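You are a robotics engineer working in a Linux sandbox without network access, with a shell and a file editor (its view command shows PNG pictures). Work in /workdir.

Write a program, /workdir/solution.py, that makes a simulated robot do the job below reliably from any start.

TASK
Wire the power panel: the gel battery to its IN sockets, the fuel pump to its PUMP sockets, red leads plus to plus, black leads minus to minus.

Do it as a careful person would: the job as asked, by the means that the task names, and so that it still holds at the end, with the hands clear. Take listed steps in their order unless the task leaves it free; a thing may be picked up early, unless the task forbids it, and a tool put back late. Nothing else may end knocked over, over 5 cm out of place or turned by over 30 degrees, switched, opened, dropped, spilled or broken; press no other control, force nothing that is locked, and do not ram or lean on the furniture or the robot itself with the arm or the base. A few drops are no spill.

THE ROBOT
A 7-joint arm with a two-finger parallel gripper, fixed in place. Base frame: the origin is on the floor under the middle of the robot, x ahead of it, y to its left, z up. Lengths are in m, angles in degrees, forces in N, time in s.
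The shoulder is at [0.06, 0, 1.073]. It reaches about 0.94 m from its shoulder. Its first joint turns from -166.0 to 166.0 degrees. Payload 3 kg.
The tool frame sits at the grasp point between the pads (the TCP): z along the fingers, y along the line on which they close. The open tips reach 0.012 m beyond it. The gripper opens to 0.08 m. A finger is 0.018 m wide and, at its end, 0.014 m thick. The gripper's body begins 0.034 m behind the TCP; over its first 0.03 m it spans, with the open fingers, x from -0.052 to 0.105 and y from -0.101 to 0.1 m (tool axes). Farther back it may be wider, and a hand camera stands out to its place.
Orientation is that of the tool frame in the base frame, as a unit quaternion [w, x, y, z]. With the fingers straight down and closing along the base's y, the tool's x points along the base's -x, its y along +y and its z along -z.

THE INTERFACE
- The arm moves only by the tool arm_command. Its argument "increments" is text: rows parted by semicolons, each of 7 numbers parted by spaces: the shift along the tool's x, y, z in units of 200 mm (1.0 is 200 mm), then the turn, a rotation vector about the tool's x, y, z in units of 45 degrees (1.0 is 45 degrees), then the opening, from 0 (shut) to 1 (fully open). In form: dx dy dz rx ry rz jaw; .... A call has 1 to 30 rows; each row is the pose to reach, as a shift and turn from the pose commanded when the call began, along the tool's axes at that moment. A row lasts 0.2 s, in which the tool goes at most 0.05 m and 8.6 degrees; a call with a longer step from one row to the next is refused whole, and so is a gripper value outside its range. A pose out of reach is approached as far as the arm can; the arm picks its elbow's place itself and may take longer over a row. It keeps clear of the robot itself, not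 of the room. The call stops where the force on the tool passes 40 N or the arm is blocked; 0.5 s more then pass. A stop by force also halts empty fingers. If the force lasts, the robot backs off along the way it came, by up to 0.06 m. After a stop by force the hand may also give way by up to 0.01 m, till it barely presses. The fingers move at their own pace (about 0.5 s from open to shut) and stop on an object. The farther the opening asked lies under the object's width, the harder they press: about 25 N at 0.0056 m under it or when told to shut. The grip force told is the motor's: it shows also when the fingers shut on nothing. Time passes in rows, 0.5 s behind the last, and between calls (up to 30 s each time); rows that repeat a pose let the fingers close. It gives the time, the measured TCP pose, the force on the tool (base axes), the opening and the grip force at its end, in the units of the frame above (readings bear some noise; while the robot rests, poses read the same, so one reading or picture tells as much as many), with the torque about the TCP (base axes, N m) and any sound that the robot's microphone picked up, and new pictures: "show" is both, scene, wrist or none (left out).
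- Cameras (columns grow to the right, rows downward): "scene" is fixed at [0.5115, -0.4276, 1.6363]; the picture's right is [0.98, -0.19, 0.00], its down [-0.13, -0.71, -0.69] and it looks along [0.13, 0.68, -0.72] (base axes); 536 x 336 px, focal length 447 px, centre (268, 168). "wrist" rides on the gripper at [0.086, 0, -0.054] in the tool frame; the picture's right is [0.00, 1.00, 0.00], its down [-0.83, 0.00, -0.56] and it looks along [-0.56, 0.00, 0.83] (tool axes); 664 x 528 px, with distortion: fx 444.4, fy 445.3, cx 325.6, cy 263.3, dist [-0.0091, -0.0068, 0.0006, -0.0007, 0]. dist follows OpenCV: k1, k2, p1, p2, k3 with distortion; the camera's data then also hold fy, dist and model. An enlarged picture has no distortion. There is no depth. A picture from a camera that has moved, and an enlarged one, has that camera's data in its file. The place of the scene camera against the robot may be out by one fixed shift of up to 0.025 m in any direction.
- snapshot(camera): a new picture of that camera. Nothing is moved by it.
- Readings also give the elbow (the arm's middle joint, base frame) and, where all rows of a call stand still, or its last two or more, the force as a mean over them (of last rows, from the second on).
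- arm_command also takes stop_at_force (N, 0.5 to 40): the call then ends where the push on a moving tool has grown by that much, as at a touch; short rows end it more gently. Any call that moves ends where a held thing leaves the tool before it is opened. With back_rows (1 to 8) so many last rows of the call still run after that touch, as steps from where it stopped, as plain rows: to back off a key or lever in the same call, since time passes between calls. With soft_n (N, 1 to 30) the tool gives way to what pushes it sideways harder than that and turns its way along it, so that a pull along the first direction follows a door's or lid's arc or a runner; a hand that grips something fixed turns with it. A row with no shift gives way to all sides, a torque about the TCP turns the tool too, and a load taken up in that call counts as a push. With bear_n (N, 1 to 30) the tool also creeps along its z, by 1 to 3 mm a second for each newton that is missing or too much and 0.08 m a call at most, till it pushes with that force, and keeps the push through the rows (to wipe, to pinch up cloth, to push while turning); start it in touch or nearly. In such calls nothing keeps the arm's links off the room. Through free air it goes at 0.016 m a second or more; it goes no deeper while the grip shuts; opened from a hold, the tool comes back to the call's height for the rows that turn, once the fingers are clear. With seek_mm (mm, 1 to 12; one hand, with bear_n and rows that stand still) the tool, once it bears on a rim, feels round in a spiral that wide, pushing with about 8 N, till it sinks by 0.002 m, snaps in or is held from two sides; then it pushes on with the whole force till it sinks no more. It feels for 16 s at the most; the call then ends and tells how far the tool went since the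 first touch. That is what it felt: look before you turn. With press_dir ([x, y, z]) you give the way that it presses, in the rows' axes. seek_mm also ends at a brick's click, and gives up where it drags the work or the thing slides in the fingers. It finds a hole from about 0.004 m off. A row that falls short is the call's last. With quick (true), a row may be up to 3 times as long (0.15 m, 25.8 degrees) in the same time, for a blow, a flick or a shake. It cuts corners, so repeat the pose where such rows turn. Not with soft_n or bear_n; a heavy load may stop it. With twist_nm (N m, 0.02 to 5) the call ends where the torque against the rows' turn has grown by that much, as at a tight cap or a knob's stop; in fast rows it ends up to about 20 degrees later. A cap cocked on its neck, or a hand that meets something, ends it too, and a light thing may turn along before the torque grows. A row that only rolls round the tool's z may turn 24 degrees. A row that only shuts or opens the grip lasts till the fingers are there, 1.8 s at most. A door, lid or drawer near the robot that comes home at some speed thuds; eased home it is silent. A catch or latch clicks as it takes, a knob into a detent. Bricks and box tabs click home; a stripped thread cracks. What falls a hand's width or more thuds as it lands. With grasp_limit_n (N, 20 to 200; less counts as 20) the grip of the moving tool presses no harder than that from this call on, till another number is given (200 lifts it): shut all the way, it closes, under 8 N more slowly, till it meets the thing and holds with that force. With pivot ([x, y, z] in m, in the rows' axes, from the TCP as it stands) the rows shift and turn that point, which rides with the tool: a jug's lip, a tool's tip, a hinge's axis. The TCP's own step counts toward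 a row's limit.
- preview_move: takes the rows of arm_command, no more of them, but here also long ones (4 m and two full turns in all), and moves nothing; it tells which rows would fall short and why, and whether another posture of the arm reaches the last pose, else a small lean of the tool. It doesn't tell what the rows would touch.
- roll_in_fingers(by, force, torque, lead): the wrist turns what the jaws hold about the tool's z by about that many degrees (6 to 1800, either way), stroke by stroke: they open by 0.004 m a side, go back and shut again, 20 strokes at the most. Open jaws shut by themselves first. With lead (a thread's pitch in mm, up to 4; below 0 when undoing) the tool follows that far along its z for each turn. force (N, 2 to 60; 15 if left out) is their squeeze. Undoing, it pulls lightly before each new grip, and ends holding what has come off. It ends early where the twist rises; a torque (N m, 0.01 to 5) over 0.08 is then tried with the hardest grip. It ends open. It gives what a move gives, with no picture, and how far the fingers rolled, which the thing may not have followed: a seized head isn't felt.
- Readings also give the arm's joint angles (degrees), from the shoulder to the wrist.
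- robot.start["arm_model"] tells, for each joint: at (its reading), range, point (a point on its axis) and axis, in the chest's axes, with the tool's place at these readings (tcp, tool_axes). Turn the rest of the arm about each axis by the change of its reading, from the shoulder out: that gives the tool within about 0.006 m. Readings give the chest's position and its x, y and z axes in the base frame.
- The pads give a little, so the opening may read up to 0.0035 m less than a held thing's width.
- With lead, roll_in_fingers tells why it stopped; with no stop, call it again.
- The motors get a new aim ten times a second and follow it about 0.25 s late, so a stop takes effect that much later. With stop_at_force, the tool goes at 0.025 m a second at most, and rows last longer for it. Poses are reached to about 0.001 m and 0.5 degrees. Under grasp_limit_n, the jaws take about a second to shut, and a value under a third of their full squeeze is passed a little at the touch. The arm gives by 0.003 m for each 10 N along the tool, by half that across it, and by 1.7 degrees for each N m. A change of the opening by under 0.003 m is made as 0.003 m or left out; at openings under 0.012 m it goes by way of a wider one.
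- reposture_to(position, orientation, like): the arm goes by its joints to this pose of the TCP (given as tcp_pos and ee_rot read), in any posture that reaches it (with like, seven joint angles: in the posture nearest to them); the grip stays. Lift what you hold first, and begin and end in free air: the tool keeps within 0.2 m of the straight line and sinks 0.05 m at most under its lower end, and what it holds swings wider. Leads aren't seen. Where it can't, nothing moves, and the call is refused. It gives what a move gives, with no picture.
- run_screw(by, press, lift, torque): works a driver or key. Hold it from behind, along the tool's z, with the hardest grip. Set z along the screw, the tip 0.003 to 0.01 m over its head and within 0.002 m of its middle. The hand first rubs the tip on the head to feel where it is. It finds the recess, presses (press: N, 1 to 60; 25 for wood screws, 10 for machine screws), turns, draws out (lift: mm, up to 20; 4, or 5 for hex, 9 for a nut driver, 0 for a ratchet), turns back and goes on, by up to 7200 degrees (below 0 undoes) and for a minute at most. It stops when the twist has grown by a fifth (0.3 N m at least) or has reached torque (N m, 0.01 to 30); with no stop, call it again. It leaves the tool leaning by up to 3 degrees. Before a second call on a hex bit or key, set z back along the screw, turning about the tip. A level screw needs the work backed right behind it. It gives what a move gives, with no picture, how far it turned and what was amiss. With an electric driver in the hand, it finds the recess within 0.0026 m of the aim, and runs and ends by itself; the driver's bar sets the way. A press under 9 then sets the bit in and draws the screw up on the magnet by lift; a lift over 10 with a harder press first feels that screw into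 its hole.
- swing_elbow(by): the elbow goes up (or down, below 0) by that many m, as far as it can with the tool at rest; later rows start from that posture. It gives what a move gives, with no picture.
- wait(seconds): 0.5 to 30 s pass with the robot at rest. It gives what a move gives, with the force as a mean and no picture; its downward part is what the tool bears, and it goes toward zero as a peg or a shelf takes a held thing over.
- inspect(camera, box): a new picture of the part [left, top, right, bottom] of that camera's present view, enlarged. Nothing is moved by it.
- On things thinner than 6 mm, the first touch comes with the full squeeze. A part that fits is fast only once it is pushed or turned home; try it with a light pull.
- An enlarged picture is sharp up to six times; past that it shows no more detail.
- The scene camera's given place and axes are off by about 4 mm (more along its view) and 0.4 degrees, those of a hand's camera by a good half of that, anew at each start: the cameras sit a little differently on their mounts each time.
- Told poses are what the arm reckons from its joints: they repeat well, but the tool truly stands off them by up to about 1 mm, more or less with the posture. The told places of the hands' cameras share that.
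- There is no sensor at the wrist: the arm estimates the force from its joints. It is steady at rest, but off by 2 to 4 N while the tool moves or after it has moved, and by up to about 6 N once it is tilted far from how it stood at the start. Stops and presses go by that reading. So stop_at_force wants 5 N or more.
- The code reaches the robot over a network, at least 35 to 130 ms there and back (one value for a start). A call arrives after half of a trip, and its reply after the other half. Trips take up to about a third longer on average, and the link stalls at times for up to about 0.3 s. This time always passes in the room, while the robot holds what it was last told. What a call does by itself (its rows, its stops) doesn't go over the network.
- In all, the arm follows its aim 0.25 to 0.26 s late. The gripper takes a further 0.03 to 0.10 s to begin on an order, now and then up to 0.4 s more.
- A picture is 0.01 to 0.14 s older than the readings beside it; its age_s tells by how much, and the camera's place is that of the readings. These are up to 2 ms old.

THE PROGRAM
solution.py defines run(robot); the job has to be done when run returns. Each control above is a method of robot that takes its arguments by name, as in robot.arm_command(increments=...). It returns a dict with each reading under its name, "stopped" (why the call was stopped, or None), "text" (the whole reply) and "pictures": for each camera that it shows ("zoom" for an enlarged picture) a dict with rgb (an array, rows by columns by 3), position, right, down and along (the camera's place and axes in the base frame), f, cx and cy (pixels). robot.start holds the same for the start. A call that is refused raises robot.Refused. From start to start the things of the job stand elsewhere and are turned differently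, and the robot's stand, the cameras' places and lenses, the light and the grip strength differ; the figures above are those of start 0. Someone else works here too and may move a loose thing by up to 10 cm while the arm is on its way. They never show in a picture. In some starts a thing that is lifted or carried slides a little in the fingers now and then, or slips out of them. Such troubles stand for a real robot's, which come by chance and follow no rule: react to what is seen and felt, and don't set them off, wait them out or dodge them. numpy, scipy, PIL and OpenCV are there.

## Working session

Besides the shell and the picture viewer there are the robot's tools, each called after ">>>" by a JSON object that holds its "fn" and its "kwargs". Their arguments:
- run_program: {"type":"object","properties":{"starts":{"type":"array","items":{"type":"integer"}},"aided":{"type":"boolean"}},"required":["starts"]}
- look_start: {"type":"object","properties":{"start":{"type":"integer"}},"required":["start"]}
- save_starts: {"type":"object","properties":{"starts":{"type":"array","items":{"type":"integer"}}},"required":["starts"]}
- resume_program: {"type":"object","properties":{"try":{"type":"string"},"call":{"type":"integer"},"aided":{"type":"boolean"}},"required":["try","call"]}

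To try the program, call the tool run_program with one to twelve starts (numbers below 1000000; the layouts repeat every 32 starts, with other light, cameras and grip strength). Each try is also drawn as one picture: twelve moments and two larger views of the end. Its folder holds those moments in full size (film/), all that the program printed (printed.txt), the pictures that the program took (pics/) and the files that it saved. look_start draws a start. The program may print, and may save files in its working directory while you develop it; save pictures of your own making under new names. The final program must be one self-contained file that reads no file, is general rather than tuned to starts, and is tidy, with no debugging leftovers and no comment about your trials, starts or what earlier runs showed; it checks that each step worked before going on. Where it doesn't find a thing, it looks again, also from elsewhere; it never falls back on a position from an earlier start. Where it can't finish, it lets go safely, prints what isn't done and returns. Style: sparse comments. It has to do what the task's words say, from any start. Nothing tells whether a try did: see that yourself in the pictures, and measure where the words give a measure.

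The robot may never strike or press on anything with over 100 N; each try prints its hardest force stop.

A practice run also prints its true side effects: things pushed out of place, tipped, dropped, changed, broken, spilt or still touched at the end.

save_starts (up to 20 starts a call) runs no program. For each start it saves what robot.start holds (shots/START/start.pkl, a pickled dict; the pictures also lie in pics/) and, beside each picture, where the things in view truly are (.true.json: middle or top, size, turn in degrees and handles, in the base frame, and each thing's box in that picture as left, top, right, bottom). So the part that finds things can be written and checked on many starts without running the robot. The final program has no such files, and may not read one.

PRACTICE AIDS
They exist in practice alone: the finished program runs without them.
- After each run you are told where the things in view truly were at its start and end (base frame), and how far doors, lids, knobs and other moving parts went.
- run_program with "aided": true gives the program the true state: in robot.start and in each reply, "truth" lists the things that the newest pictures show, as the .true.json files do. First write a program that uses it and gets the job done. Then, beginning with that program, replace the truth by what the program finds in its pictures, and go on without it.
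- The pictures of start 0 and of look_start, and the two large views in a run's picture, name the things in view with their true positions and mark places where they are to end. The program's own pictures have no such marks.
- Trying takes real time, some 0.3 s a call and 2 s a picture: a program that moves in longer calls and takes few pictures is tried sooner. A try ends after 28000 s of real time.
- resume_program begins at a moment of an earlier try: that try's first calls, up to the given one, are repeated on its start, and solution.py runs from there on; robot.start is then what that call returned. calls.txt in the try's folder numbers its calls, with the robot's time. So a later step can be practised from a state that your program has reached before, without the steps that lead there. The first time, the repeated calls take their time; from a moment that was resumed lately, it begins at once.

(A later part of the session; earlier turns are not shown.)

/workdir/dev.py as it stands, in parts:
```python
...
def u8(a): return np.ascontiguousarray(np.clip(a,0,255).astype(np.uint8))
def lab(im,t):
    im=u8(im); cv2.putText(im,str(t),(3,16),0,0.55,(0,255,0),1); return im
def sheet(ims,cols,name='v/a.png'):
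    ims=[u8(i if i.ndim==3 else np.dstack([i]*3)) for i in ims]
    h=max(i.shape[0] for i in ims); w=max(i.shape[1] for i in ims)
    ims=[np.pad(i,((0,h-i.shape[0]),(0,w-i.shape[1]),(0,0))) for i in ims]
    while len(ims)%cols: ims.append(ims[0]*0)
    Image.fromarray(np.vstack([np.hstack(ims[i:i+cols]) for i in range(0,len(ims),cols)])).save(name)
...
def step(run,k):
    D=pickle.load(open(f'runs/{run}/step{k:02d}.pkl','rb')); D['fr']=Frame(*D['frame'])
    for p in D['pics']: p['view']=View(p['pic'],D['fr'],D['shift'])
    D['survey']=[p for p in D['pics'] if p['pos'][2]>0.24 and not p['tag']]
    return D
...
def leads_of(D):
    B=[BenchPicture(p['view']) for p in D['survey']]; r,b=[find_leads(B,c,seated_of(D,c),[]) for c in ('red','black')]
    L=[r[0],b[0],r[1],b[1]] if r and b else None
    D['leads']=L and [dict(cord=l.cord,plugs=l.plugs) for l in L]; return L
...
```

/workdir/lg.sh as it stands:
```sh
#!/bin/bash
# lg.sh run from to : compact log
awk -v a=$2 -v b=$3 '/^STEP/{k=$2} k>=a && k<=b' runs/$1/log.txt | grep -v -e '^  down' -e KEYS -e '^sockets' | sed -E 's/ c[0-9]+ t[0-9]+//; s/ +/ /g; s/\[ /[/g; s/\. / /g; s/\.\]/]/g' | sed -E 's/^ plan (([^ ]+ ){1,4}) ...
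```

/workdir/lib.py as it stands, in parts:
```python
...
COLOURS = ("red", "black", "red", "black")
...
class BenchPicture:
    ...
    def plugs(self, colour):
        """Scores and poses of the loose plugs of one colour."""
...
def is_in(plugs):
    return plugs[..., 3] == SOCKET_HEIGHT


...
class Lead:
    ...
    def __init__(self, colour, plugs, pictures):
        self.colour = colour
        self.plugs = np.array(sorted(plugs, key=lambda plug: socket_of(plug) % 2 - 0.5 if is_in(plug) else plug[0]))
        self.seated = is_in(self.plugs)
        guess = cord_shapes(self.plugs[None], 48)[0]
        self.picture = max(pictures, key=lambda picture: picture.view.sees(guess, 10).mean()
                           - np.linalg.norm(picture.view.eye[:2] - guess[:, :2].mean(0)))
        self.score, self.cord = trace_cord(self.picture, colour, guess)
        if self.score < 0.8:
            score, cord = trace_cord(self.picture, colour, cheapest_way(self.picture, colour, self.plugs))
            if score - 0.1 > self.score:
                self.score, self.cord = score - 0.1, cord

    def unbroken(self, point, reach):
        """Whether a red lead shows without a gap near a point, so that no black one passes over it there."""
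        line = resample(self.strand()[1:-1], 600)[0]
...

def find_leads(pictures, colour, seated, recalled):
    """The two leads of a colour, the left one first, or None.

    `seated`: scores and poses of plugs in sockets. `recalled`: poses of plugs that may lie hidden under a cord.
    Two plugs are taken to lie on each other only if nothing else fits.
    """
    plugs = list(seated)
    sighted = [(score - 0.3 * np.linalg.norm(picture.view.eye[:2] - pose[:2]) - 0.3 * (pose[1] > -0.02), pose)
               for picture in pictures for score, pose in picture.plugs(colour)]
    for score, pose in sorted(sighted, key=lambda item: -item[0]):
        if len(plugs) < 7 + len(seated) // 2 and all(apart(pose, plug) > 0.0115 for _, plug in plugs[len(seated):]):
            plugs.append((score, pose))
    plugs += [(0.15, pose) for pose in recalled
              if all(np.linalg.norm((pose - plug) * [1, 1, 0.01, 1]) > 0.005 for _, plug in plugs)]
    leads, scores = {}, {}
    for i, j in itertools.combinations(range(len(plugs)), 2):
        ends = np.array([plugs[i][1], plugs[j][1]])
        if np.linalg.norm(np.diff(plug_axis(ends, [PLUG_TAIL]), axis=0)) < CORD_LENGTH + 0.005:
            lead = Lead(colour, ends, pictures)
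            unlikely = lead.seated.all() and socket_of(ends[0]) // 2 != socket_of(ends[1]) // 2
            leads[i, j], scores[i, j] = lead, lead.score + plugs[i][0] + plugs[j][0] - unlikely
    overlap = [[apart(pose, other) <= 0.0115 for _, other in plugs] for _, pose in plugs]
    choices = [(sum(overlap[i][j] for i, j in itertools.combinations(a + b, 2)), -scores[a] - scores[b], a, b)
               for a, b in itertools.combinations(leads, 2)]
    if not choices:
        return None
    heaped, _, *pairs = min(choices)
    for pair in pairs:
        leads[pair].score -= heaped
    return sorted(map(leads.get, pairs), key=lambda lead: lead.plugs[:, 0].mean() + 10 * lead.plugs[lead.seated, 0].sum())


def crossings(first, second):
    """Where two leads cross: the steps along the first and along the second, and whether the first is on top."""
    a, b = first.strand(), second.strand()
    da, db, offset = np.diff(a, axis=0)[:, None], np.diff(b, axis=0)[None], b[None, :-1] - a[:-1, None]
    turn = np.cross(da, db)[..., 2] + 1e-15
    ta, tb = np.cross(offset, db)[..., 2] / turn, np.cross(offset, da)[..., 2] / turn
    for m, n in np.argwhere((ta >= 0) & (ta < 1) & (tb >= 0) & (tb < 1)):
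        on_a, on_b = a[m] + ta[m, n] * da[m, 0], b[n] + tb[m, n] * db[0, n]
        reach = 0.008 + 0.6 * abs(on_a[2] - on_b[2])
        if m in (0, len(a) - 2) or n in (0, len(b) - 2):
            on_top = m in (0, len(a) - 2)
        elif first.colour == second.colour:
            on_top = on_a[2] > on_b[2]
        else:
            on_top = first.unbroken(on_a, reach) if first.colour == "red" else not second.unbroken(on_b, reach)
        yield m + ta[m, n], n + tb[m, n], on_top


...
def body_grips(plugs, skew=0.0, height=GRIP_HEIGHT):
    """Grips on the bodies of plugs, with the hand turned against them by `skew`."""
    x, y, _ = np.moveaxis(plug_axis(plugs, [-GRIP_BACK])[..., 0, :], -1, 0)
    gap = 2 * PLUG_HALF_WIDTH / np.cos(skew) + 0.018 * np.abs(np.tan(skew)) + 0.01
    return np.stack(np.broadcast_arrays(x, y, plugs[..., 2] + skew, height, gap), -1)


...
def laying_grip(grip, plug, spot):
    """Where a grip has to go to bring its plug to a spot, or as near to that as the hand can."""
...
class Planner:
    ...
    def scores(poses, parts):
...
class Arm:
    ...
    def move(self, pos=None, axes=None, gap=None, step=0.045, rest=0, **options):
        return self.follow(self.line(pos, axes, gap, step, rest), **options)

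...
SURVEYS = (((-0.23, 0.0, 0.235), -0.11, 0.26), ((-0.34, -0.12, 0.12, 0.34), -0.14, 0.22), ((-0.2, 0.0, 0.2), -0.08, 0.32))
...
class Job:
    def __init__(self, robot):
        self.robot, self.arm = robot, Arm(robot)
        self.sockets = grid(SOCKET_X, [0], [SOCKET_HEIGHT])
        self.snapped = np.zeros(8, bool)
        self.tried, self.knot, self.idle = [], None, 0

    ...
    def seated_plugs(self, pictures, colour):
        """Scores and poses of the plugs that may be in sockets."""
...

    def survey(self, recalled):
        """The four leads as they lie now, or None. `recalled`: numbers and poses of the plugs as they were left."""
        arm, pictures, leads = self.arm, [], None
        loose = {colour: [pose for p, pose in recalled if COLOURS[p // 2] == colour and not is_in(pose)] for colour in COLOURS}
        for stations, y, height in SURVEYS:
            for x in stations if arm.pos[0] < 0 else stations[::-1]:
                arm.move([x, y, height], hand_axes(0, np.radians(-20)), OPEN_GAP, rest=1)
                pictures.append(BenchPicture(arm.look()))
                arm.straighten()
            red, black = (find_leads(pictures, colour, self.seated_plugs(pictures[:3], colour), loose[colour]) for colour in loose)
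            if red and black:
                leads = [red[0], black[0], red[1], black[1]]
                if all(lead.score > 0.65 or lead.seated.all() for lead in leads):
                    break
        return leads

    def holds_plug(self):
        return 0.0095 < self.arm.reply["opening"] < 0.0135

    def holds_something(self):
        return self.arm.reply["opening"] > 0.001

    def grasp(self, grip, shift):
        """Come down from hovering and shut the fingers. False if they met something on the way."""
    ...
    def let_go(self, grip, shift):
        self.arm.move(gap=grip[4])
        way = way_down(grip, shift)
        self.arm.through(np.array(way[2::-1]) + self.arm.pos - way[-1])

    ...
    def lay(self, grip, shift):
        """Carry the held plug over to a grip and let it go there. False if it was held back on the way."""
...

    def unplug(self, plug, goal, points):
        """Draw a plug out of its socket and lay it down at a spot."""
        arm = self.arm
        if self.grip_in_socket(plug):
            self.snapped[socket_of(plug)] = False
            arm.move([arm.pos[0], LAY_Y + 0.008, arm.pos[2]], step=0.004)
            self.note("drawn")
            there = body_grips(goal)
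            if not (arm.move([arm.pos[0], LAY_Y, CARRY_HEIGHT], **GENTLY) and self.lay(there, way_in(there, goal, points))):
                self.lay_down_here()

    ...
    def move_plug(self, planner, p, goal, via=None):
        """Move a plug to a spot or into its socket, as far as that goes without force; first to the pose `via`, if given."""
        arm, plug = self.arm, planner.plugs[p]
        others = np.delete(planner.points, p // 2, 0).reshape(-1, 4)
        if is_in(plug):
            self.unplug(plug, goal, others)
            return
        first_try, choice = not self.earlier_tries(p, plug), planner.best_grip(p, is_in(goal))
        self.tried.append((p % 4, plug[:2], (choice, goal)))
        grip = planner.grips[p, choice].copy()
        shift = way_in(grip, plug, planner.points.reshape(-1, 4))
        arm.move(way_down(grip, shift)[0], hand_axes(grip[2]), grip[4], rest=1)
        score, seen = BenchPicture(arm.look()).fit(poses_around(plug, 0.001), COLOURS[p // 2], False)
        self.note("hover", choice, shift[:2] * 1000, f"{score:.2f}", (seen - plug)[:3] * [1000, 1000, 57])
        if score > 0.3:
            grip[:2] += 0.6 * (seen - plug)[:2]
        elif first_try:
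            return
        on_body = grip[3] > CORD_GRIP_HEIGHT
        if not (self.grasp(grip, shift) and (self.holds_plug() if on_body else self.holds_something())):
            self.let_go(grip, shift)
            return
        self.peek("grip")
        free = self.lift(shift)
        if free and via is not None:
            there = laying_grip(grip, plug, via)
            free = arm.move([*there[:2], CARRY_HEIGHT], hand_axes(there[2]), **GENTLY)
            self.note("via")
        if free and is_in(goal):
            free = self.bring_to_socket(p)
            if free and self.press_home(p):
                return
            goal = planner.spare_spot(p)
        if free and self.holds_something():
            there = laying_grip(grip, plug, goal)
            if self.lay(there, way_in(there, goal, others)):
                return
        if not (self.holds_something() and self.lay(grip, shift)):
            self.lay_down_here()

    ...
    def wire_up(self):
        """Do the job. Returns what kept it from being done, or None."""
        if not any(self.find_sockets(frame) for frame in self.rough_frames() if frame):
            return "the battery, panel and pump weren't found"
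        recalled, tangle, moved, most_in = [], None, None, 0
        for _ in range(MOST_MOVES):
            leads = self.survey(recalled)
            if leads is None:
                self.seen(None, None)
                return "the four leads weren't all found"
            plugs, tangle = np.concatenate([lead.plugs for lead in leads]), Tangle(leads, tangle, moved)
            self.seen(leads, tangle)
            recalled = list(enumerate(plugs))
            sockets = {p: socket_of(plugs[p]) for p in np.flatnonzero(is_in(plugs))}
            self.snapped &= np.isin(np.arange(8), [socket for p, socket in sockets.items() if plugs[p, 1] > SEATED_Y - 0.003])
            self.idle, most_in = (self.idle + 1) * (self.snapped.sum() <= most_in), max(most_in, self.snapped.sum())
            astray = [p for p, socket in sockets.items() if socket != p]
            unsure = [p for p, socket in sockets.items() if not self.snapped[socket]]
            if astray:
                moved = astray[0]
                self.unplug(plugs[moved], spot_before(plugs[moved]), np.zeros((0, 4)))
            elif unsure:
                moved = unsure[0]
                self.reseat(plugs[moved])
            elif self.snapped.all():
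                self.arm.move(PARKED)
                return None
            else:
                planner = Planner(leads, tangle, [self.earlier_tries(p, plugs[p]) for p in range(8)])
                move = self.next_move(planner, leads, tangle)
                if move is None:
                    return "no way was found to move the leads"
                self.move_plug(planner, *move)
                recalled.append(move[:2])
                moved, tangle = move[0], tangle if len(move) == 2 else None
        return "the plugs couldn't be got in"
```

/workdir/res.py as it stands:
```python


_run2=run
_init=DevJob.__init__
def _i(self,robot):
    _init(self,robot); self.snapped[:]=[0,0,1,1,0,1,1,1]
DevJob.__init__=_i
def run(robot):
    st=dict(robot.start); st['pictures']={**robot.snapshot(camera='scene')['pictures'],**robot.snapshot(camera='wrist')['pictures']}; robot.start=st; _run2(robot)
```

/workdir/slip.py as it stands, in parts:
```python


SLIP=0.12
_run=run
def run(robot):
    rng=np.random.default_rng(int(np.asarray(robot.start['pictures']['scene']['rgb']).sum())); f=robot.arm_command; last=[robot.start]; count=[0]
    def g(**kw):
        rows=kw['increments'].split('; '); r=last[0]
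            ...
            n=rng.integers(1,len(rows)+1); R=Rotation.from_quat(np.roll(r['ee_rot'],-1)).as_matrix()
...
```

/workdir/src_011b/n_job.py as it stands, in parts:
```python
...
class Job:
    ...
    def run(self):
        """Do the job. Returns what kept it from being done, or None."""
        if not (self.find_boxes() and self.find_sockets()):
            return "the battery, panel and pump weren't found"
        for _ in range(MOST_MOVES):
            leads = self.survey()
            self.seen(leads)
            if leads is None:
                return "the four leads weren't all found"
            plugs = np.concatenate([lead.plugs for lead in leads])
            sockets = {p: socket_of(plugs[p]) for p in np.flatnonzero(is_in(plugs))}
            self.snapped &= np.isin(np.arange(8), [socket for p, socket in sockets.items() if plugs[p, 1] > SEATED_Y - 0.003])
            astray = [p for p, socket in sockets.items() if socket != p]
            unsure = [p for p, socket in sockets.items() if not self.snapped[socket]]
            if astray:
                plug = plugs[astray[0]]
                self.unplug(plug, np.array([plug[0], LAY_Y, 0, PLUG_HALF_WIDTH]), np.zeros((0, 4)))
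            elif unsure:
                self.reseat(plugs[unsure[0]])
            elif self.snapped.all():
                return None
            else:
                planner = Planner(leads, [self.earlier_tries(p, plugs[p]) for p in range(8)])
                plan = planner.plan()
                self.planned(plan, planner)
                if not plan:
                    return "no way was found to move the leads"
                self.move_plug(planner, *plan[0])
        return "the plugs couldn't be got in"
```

View /workdir/v/a.png

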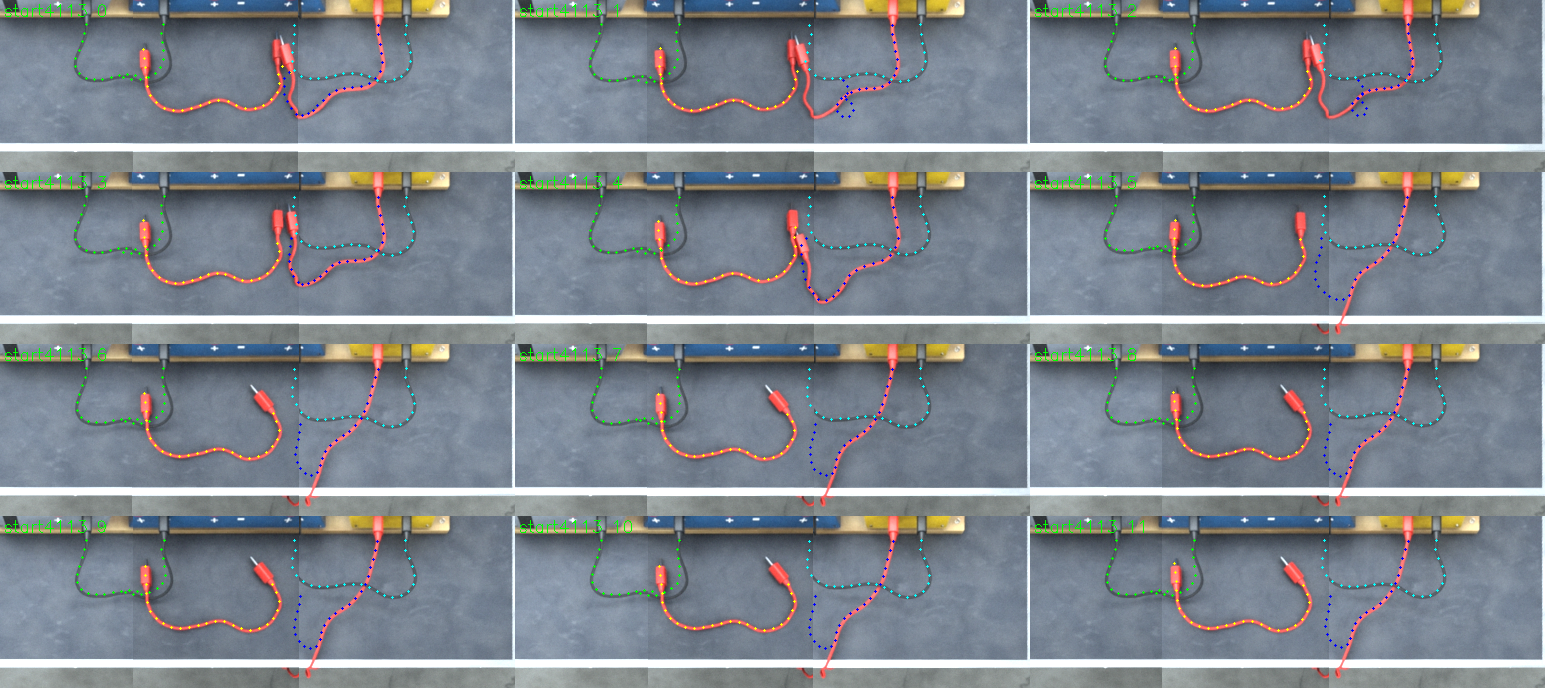

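```bash
cd /workdir && ./lg.sh 029_start4113 0 6 | cut -c1-170; cat > t21.py <<'E'
from dev import *
r='029_start4113'
ims=[]
for k in (3,4,5):
    D=step(r,k)
    for p in D['pics']:
        if p['pos'][2]<0.2: ims.append(lab(cv2.resize(u8(p['pic']['rgb'])[::-1,::-1],(498,396)),f"{k} c{p['call']} {p['tag']}"))
D=step(r,5); p=min(D['survey'],key=lambda p:abs(p['pos'][0]-0.12)); ims.append(lab(cv2.resize(u8(p['pic']['rgb'])[::-1,::-1],(498,396)),'5 survey'))
sheet(ims,3)
E
python3 t21.py
```

```text
STEP 0 c32 -94,-80,-170 97,-52,16 (-0.28) | in-4 in-5 (0.81) | 97,-52,16 in-5 (-0.04) | in-5 in-5 (0.82) T120001 0/1 3/2
 knot [198.8 -79.1 320.1] F [-1 -2 1] o79.9 [2, 0] 
 hover [126.1 -154.6 100 ] F [0 -1 -1] o23.8 25 [-6.2 -10.3] 0.00 [-3 -3 -8.5] 
STEP 1 c40 -95,-80,-180 86,-50,15 (0.79) | in-4 in-4 (0.80) | 160,-62,0 in-5 (0.70) | in-5 in-4 (0.80) T100000 0/1 3/2
 knot [-230.5 -110.3 258.9] F [-1 -1 -0] o79.9 [2, 0] 
 hover [123.4 -160.5 101 ] F [0 -1 -0] o24.1 4 [-40.9 -54.2] 0.00 [-3 -3 -8.5] 
STEP 2 c48 -95,-80,-180 91,-50,-6 (0.81) | in-4 in-5 (0.78) | 160,-62,0 in-5 (0.67) | in-5 in-5 (0.79) T100000 0/1 3/2
 knot [-228.6 -109.5 261.2] F [-1 -0 0] o79.9 [2, 0] 
 hover [111.8 -157 99.8] F [-1 0 3] o22.4 0 [-48 -48] 0.00 [-3 -3 -8.5] 
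 shut [159.5 -76.6 15.7] F [0 -0 2] o0.0 
 SWING [42.1, 32.1, -39.9, 77.7, 7.3, 92.2, -41.6] [18.6, 27.3, -7.2, 77.2, -7.5, 92.6, -32.6] None 2.0 [0 0 -0]
STEP 3 c62 -96,-80,-175 91,-50,-6 (0.82) | in-5 in-4 (0.78) | 105,-43,5 in-5 (0.99) | in-5 in-5 (0.80) T100001 0/1 3/2
 knot [-230.7 -110.1 259.1] F [1 -2 0] o79.5 [2, 0] 
 hover [134.7 -141.5 99.8] F [1 -1 -1] o24.4 25 [0 0] 0.41 [-1.1 0.6 -4.3] 
 shut [108 -121.4 15.2] F [1 -1 0] o1.3 
STEP 4 c77 -95,-81,-175 100,-89,-167 (0.74) | in-4 in-5 (0.79) | 105,-43,5 in-5 (0.91) | in-5 in-5 (0.84) T100001 0/1 0/2 3/2
 knot [-230.6 -109.1 259.6] F [1 -2 0] o79.9 [2, 0] 
 hover [102.2 -160.6 100.6] F [0 -1 0] o18.2 23 [-11.7 -2.8] 0.00 [-3 -3 -8.5] 
 shut [105.1 -124.9 14.9] F [0 -1 1] o2.0 
 laid [32.2 -144.4 15.9] F [2 1 2] o2.0 
STEP 5 c108 -95,-79,-178 77,-43,1 (0.77) | in-4 in-5 (0.81) | 105,-43,5 in-5 (0.55) | in-5 in-5 (0.87) T100001 0/1 3/2
 knot [-200.1 -80.3 320.6] F [1 -1 1] o79.9 [2, 0] 
 hover [75.2 -108.4 98.6] F [1 -2 0] o23.8 18 [-9 7.9] 0.00 [-3 -3 -8.5] 
 shut [105.8 -90.7 17.1] F [-0 0 5] o0.0 
STEP 6 c135 -94,-81,-174 63,-54,40 (0.78) | in-4 in-5 (0.79) | 120,-62,0 in-5 (0.64) | in-5 in-4 (0.86) T100001 0/1 3/2
 knot [-199.9 -79.7 320.5] F [0 -1 0] o79.5 [2, 0] 
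 hover [95.2 -133.9 99.6] F [-0 -0 0] o21.8 0 [-24 -24] 0.00 [-3 -3 -8.5] 
```

View /workdir/v/a.png

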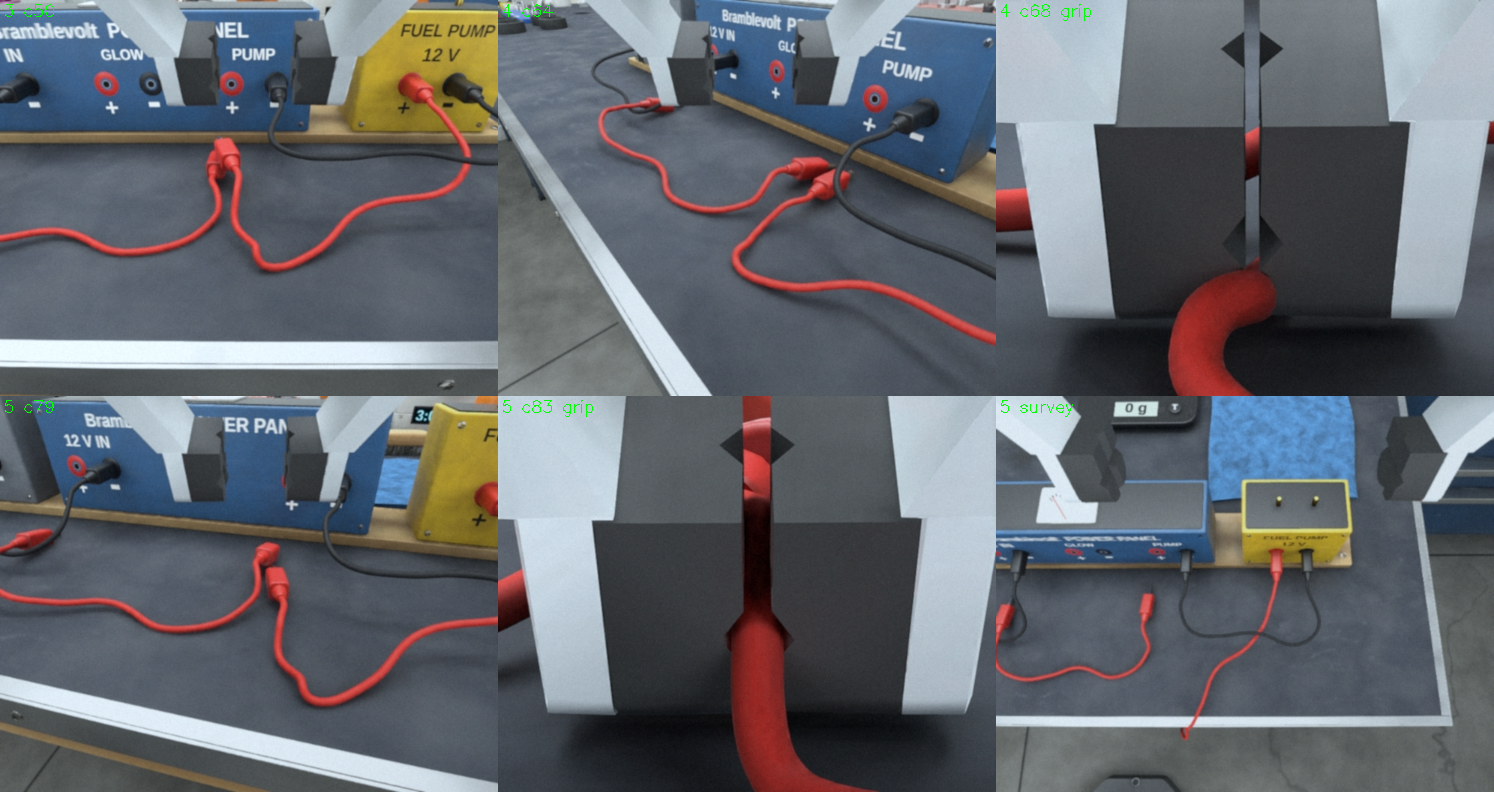

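```bash
cd /workdir && python3 - <<'E'
s=open('src/f_lead.py').read()
old=s[s.index("    choices = [(sum(overlap"):s.index("def crossings(")]
new='''    choices = [(sum(overlap[i][j] for i, j in itertools.combinations(a + b, 2)), -scores[a] - scores[b], a, b)
               for a, b in itertools.combinations(leads, 2)]
    for heaped, _, a, b in sorted(choices):
        if heaped <= (on_each_other and leads[a].clear and leads[b].clear):
            return sorted((leads[a], leads[b]), key=lambda lead: lead.plugs[:, 0].mean() + 10 * lead.plugs[lead.seated, 0].sum())
    return None


'''
s=s.replace(old,new)
s=s.replace('''    Two plugs are taken to lie on each other only if nothing else fits.
''','''    `on_each_other`: whether two plugs may be taken to share a place if nothing else fits.
''').replace("def find_leads(pictures, colour, seated, recalled):","def find_leads(pictures, colour, seated, recalled, on_each_other):")
s=s.replace('''                self.score, self.cord = score - 0.1, cord

''','''                self.score, self.cord = score - 0.1, cord
        self.clear = self.score > 0.65 or self.seated.all()

''')
open('src/f_lead.py','w').write(s)

s=open('src/n_job.py').read()
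def rep(a,b):
    global s
    assert s.count(a)==1,a
    s=s.replace(a,b)
rep("self.tried, self.knot, self.idle = [], None, 0","self.recalled, self.tried, self.knot, self.idle = [], [], None, 0")
rep('''    def survey(self, recalled):
        """The four leads as they lie now, or None. `recalled`: numbers and poses of the plugs as they were left."""
        arm, pictures, leads = self.arm, [], None
        loose = {colour: [pose for p, pose in recalled if COLOURS[p // 2] == colour and not is_in(pose)] for colour in COLOURS}
''','''    def loose_plugs(self, colour):
        """Poses of the loose plugs as they were last seen or left."""
        return [pose for p, pose in self.recalled if COLOURS[p // 2] == colour and not is_in(pose)]

    def survey(self):
        """The four leads as they lie now, or None."""
        arm, pictures, leads = self.arm, [], None
''')
rep('''            red, black = (find_leads(pictures, colour, self.seated_plugs(pictures[:3], colour), loose[colour]) for colour in loose)
''','''            red, black = (find_leads(pictures, colour, self.seated_plugs(pictures[:3], colour), self.loose_plugs(colour),
                                     stations == SURVEYS[-1][0] and not leads) for colour in COLOURS[:2])
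''')
rep("if all(lead.score > 0.65 or lead.seated.all() for lead in leads):","if all(lead.clear for lead in leads):")
rep('''        if is_in(plug):
            self.unplug(plug, goal, others)
''','''        if is_in(plug):
            self.unplug(p, plug, goal, others)
''')
rep("def unplug(self, plug, goal, points):","def unplug(self, p, plug, goal, points):")
rep('''            there = body_grips(goal)
''','''            self.recalled.append((p, goal))
            there = body_grips(goal)
''')
rep("self.unplug(plugs[moved], spot_before","self.unplug(moved, plugs[moved], spot_before")
rep('''        if not (self.grasp(grip, shift) and (self.holds_plug() if on_body else self.holds_something())):
            self.let_go(grip, shift)
''','''        if not (self.grasp(grip, shift) and (self.holds_plug() if on_body else self.holds_something())):
            if not self.holds_something():
                del self.recalled[p]
            self.let_go(grip, shift)
''')
rep('''            there = laying_grip(grip, plug, goal)
            if self.lay(''','''            self.recalled.append((p, goal))
            there = laying_grip(grip, plug, goal)
            if self.lay(''')
rep("recalled, tangle, moved, most_in = [], None, None, 0","tangle, moved, most_in = None, None, 0")
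rep("self.survey(recalled)","self.survey()")
rep("            recalled = list(enumerate(plugs))","            self.recalled = list(enumerate(plugs))")
rep("                recalled.append(move[:2])\n","")
open('src/n_job.py','w').write(s)
E
./mk.sh; sed -i 's/find_leads(B,c,seated_of(D,c),\[\])/find_leads(B,c,seated_of(D,c),[],False)/' dev.py; cat lib.py devrun.py res.py > solution.py; diff -r src src_026 | head -120
```

```text
diff -r src/f_lead.py src_026/f_lead.py
106d105
<         self.clear = self.score > 0.65 or self.seated.all()
121c120
< def find_leads(pictures, colour, seated, recalled, on_each_other):
---
> def find_leads(pictures, colour, seated, recalled):
125d123
<     `on_each_other`: whether two plugs may be taken to share a place if nothing else fits.
142,148c140,146
<     overlap = [[apart(pose, other) <= 0.0115 for _, other in plugs] for _, pose in plugs]
<     choices = [(sum(overlap[i][j] for i, j in itertools.combinations(a + b, 2)), -scores[a] - scores[b], a, b)
<                for a, b in itertools.combinations(leads, 2)]
<     for heaped, _, a, b in sorted(choices):
<         if heaped <= (on_each_other and leads[a].clear and leads[b].clear):
<             return sorted((leads[a], leads[b]), key=lambda lead: lead.plugs[:, 0].mean() + 10 * lead.plugs[lead.seated, 0].sum())
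<     return None
---
>     distinct = [[apart(pose, other) > 0.0115 for _, other in plugs] for _, pose in plugs]
>     choices = [(scores[a] + scores[b], a, b) for a, b in itertools.combinations(leads, 2)
>                if all(distinct[i][j] for i, j in itertools.combinations(a + b, 2))]
>     if not choices:
>         return None
>     return sorted((leads[pair] for pair in max(choices)[1:]),
>                   key=lambda lead: lead.plugs[:, 0].mean() + 10 * lead.plugs[lead.seated, 0].sum())
diff -r src/g_plan.py src_026/g_plan.py
5c5
< GRIP_HEIGHT, HIGH_GRIP_HEIGHT, CORD_GRIP_HEIGHT = 0.0165, 0.0195, 0.0152
---
> GRIP_HEIGHT, HIGH_GRIP_HEIGHT, CORD_GRIP_HEIGHT = 0.0165, 0.0195, 0.014
diff -r src/n_job.py src_026/n_job.py
29c29
<         self.recalled, self.tried, self.knot, self.idle = [], [], None, 0
---
>         self.tried, self.knot, self.idle = [], None, 0
77,82c77,78
<     def loose_plugs(self, colour):
<         """Poses of the loose plugs as they were last seen or left."""
<         return [pose for p, pose in self.recalled if COLOURS[p // 2] == colour and not is_in(pose)]
< 
<     def survey(self):
<         """The four leads as they lie now, or None."""
---
>     def survey(self, recalled):
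>         """The four leads as they lie now, or None. `recalled`: numbers and poses of the plugs as they were left."""
83a80
>         loose = {colour: [pose for p, pose in recalled if COLOURS[p // 2] == colour and not is_in(pose)] for colour in COLOURS}
89,90c86
<             red, black = (find_leads(pictures, colour, self.seated_plugs(pictures[:3], colour), self.loose_plugs(colour),
<                                      stations == SURVEYS[-1][0] and not leads) for colour in COLOURS[:2])
---
>             red, black = (find_leads(pictures, colour, self.seated_plugs(pictures[:3], colour), loose[colour]) for colour in loose)
93c89
<                 if all(lead.clear for lead in leads):
---
>                 if all(lead.score > 0.65 or lead.seated.all() for lead in leads):
107c103
<         arm.through([way[1], *np.linspace(way[2], way[3], 7)], **GENTLY)
---
>         arm.through(way[1:], **GENTLY)
130c126
<         arm.through([low + shift, *np.linspace(low, pos + 0.001 * UP, 6)], **GENTLY)
---
>         arm.through([low + shift, low, pos + 0.001 * UP], **GENTLY)
197c193
<     def unplug(self, p, plug, goal, points):
---
>     def unplug(self, plug, goal, points):
204d199
<             self.recalled.append((p, goal))
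218c213
<             self.unplug(p, plug, goal, others)
---
>             self.unplug(plug, goal, others)
233,234d227
<             if not self.holds_something():
<                 del self.recalled[p]
249d241
<             self.recalled.append((p, goal))
278c270
<         tangle, moved, most_in = None, None, 0
---
>         recalled, tangle, moved, most_in = [], None, None, 0
280c272
<             leads = self.survey()
---
>             leads = self.survey(recalled)
286c278
<             self.recalled = list(enumerate(plugs))
---
>             recalled = list(enumerate(plugs))
294c286
<                 self.unplug(moved, plugs[moved], spot_before(plugs[moved]), np.zeros((0, 4)))
---
>                 self.unplug(plugs[moved], spot_before(plugs[moved]), np.zeros((0, 4)))
306a299
>                 recalled.append(move[:2])
```

>>> {"fn": "resume_program", "kwargs": {"try": "028_start4113", "call": 469}}

```text
start 4113: the program ran to its end; ended at 1395 s after 309 calls; force stops 0; side effects: none; picture: runs/030_start4113/film.png
truly, at the start (base frame, m): red lead middle [0.404, 0.371, 0.822]; red plug middle [0.417, 0.469, 0.826], turned -46.0 degrees; red plug middle [0.503, 0.38, 0.826], turned -46.0 degrees; black lead middle [0.402, 0.309, 0.823]; black plug middle [0.437, 0.401, 0.826], turned -59.0 degrees; black plug middle [0.5, 0.294, 0.826], turned -60.0 degrees; red lead middle [0.548, 0.167, 0.822]; red plug middle [0.578, 0.261, 0.826], turned -57.0 degrees; red plug middle [0.646, 0.158, 0.826], turned -57.0 degrees; black lead middle [0.695, -0.001, 0.822]; black plug middle [0.674, 0.095, 0.826], turned -26.0 degrees; black plug middle [0.785, 0.04, 0.826], turned -26.0 degrees
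truly, at the end (base frame, m): red lead middle [0.435, 0.4, 0.842]; red plug middle [0.437, 0.504, 0.868], turned -45.0 degrees; red plug middle [0.525, 0.415, 0.868], turned -45.0 degrees; black lead middle [0.451, 0.384, 0.854]; black plug middle [0.461, 0.48, 0.868], turned -45.0 degrees; black plug middle [0.549, 0.391, 0.868], turned -45.0 degrees; red lead middle [0.66, 0.187, 0.844]; red plug middle [0.66, 0.281, 0.868], turned -45.0 degrees; red plug middle [0.755, 0.186, 0.868], turned -45.0 degrees; black lead middle [0.687, 0.157, 0.849]; black plug middle [0.683, 0.257, 0.868], turned -45.0 degrees; black plug middle [0.779, 0.161, 0.868], turned -45.0 degrees
truly, parts that move: bench scale tare button slides from 0 (shut) to 2 (open) mm: -0 at the start, -0 to -0 on the way, -0 at the end
None [1 1 1 1 1 1 1 1] moves 18 j3 44 0k 1k 2k 3k 4k 4stop 5k 5stop 6k 7k 8k 8r 8r 9k 10k
```

```bash
cd /workdir && ./lg2.sh 030_start4113 0 20; python3 - <<'E'
s=open('src/n_job.py').read()
a='''            if not self.holds_something():
                del self.recalled[p]
'''
assert a in s
s=s.replace(a,'''            if on_body and not self.holds_something():
                del self.recalled[p]
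''')
open('src/n_job.py','w').write(s)
E
./mk.sh && cat lib.py devrun.py slip.py scr.py > solution.py; cat scr.py
```

```text
0 -93,-79,-169 97,-50,18 | in in | 97,-50,18 in | in in T120001 0/1 3/2 g25 [-6.5 -10.1] 0.00 
1 -93,-79,-171 91,-47,17 | in in | 91,-47,17 in | in in T120001 0/1 3/2 g25 0.09 
2 -96,-80,-176 91,-47,17 | in in | 109,-79,38 in | in in T100001 0/1 3/2 g4 [-24.8 -26.1] 0.59 
3 -96,-80,-174 87,-40,2 | in in | 129,-46,7 in | in in T100001 0/1 3/2 g0 [-47.7 -5.6] 0.23 
4 -92,-85,-155 87,-40,1 | in in | 129,-46,7 in | in in T100001 0/1 3/2 g2 [-48 1.1] 0.18 STOP the force on the tool ch 
5 -96,-81,-176 86,-33,11 | in in | 138,-43,-4 in | in in T100000 0/1 3/2 g4 [-47.9 -3 ] 0.08 STOP the force on the tool ch 
6 -93,-56,27 126,-38,-1 | in in | 141,-39,-4 in | in in T100000 0/1 3/2 g25 [-21.8 -31.1] 0.62 
7 -93,-56,27 106,-28,1 | in in | 133,-117,48 in | in in T100002 1/0 g0 0.17 
8 -93,-56,27 106,-27,0 | in in | 134,-118,48 in | in in T100002 1/0 g2 0.60 
9 -93,-56,27 106,-25,-7 | in in | in in | in in T110001 1/0 2/0 3/2 g20 [-8.9 -8.1] 0.00 
10 -93,-56,27 106,-25,-7 | in in | in in | in in T110001 1/0 2/0 3/2 g23 0.00 
11 -181,-71,-5 -59,-96,54 | in in | in in | in in T200001 2/3 b1L@-12 r0R! r0L! 
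12 -181,-72,-4 -67,-90,57 | -119,-63,-5 in | in in | in in T100001 1/0 3/2 r0L! b1L! r0R! g0 0.73 
13 in -63,-86,19 | -120,-64,-12 in | in in | in in T100001 1/0 2/3 b1L! r0R! cost g0 0.61 
14 in -63,-86,19 | in in | in in | in in T100001 1/0 2/3 r0R! cost g8 [33.4 -5.8] 0.00 
15 in -68,-96,1 | in in | in in | in in T100001 1/0 2/3 r0R! cost g4 [27.5 -19.9] 0.52 
16 in -93,-78,-1 | in in | in in | in in T100001 1/0 2/3 r0R! cost g0 [35.2 -48.6] 0.43 
17 in -132,-47,36 | in in | in in | in in T100001 1/0 2/3 r0R! cost g10 0.67 
18 in in | in in | in in | in in T100001 1/0 2/3 



_find=DevJob.find_sockets
def scrambled(self,rough):
    if not _find(self,rough): return False
    rng=np.random.default_rng(int(np.asarray(self.robot.start['pictures']['scene']['rgb']).sum())+1)
    for i in rng.permutation(4)[:2]:
        leads=self.survey([]); P=leads[i].plugs.copy(); c=P[:,:2].mean(0)
        dx=rng.uniform(0.04,0.1)*rng.choice([-1,1]); dx*=-1 if abs(c[0]+dx)>0.3 else 1; a=rng.uniform(-0.5,0.5)-P[:,2].mean()
        G=P.copy(); G[:,:2]=c+[dx,0]+(P[:,:2]-c)@turn_z(a)[:2,:2].T; G[:,2]+=a; G[:,1]+=rng.uniform(-0.07,-0.05)-G[:,1].max()
        for n,end in enumerate((1,0) if dx>0 else (0,1)):
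            if n: leads=self.survey([])
            pl=Planner(leads,Tangle(leads),[[]]*8); p=int(np.argmin(np.linalg.norm(pl.plugs[:,:2]-P[end,:2],axis=1)+[COLOURS[q//2]!=COLOURS[i] for q in range(8)]))
            self.move_plug(pl,p,G[end])
    self.tried=[]; self.D['pics']=[]; self.odd=[]; self.say('SCRAMBLED')
    return True
DevJob.find_sockets=scrambled
SLIP=0.04; MOST_MOVES=50
```

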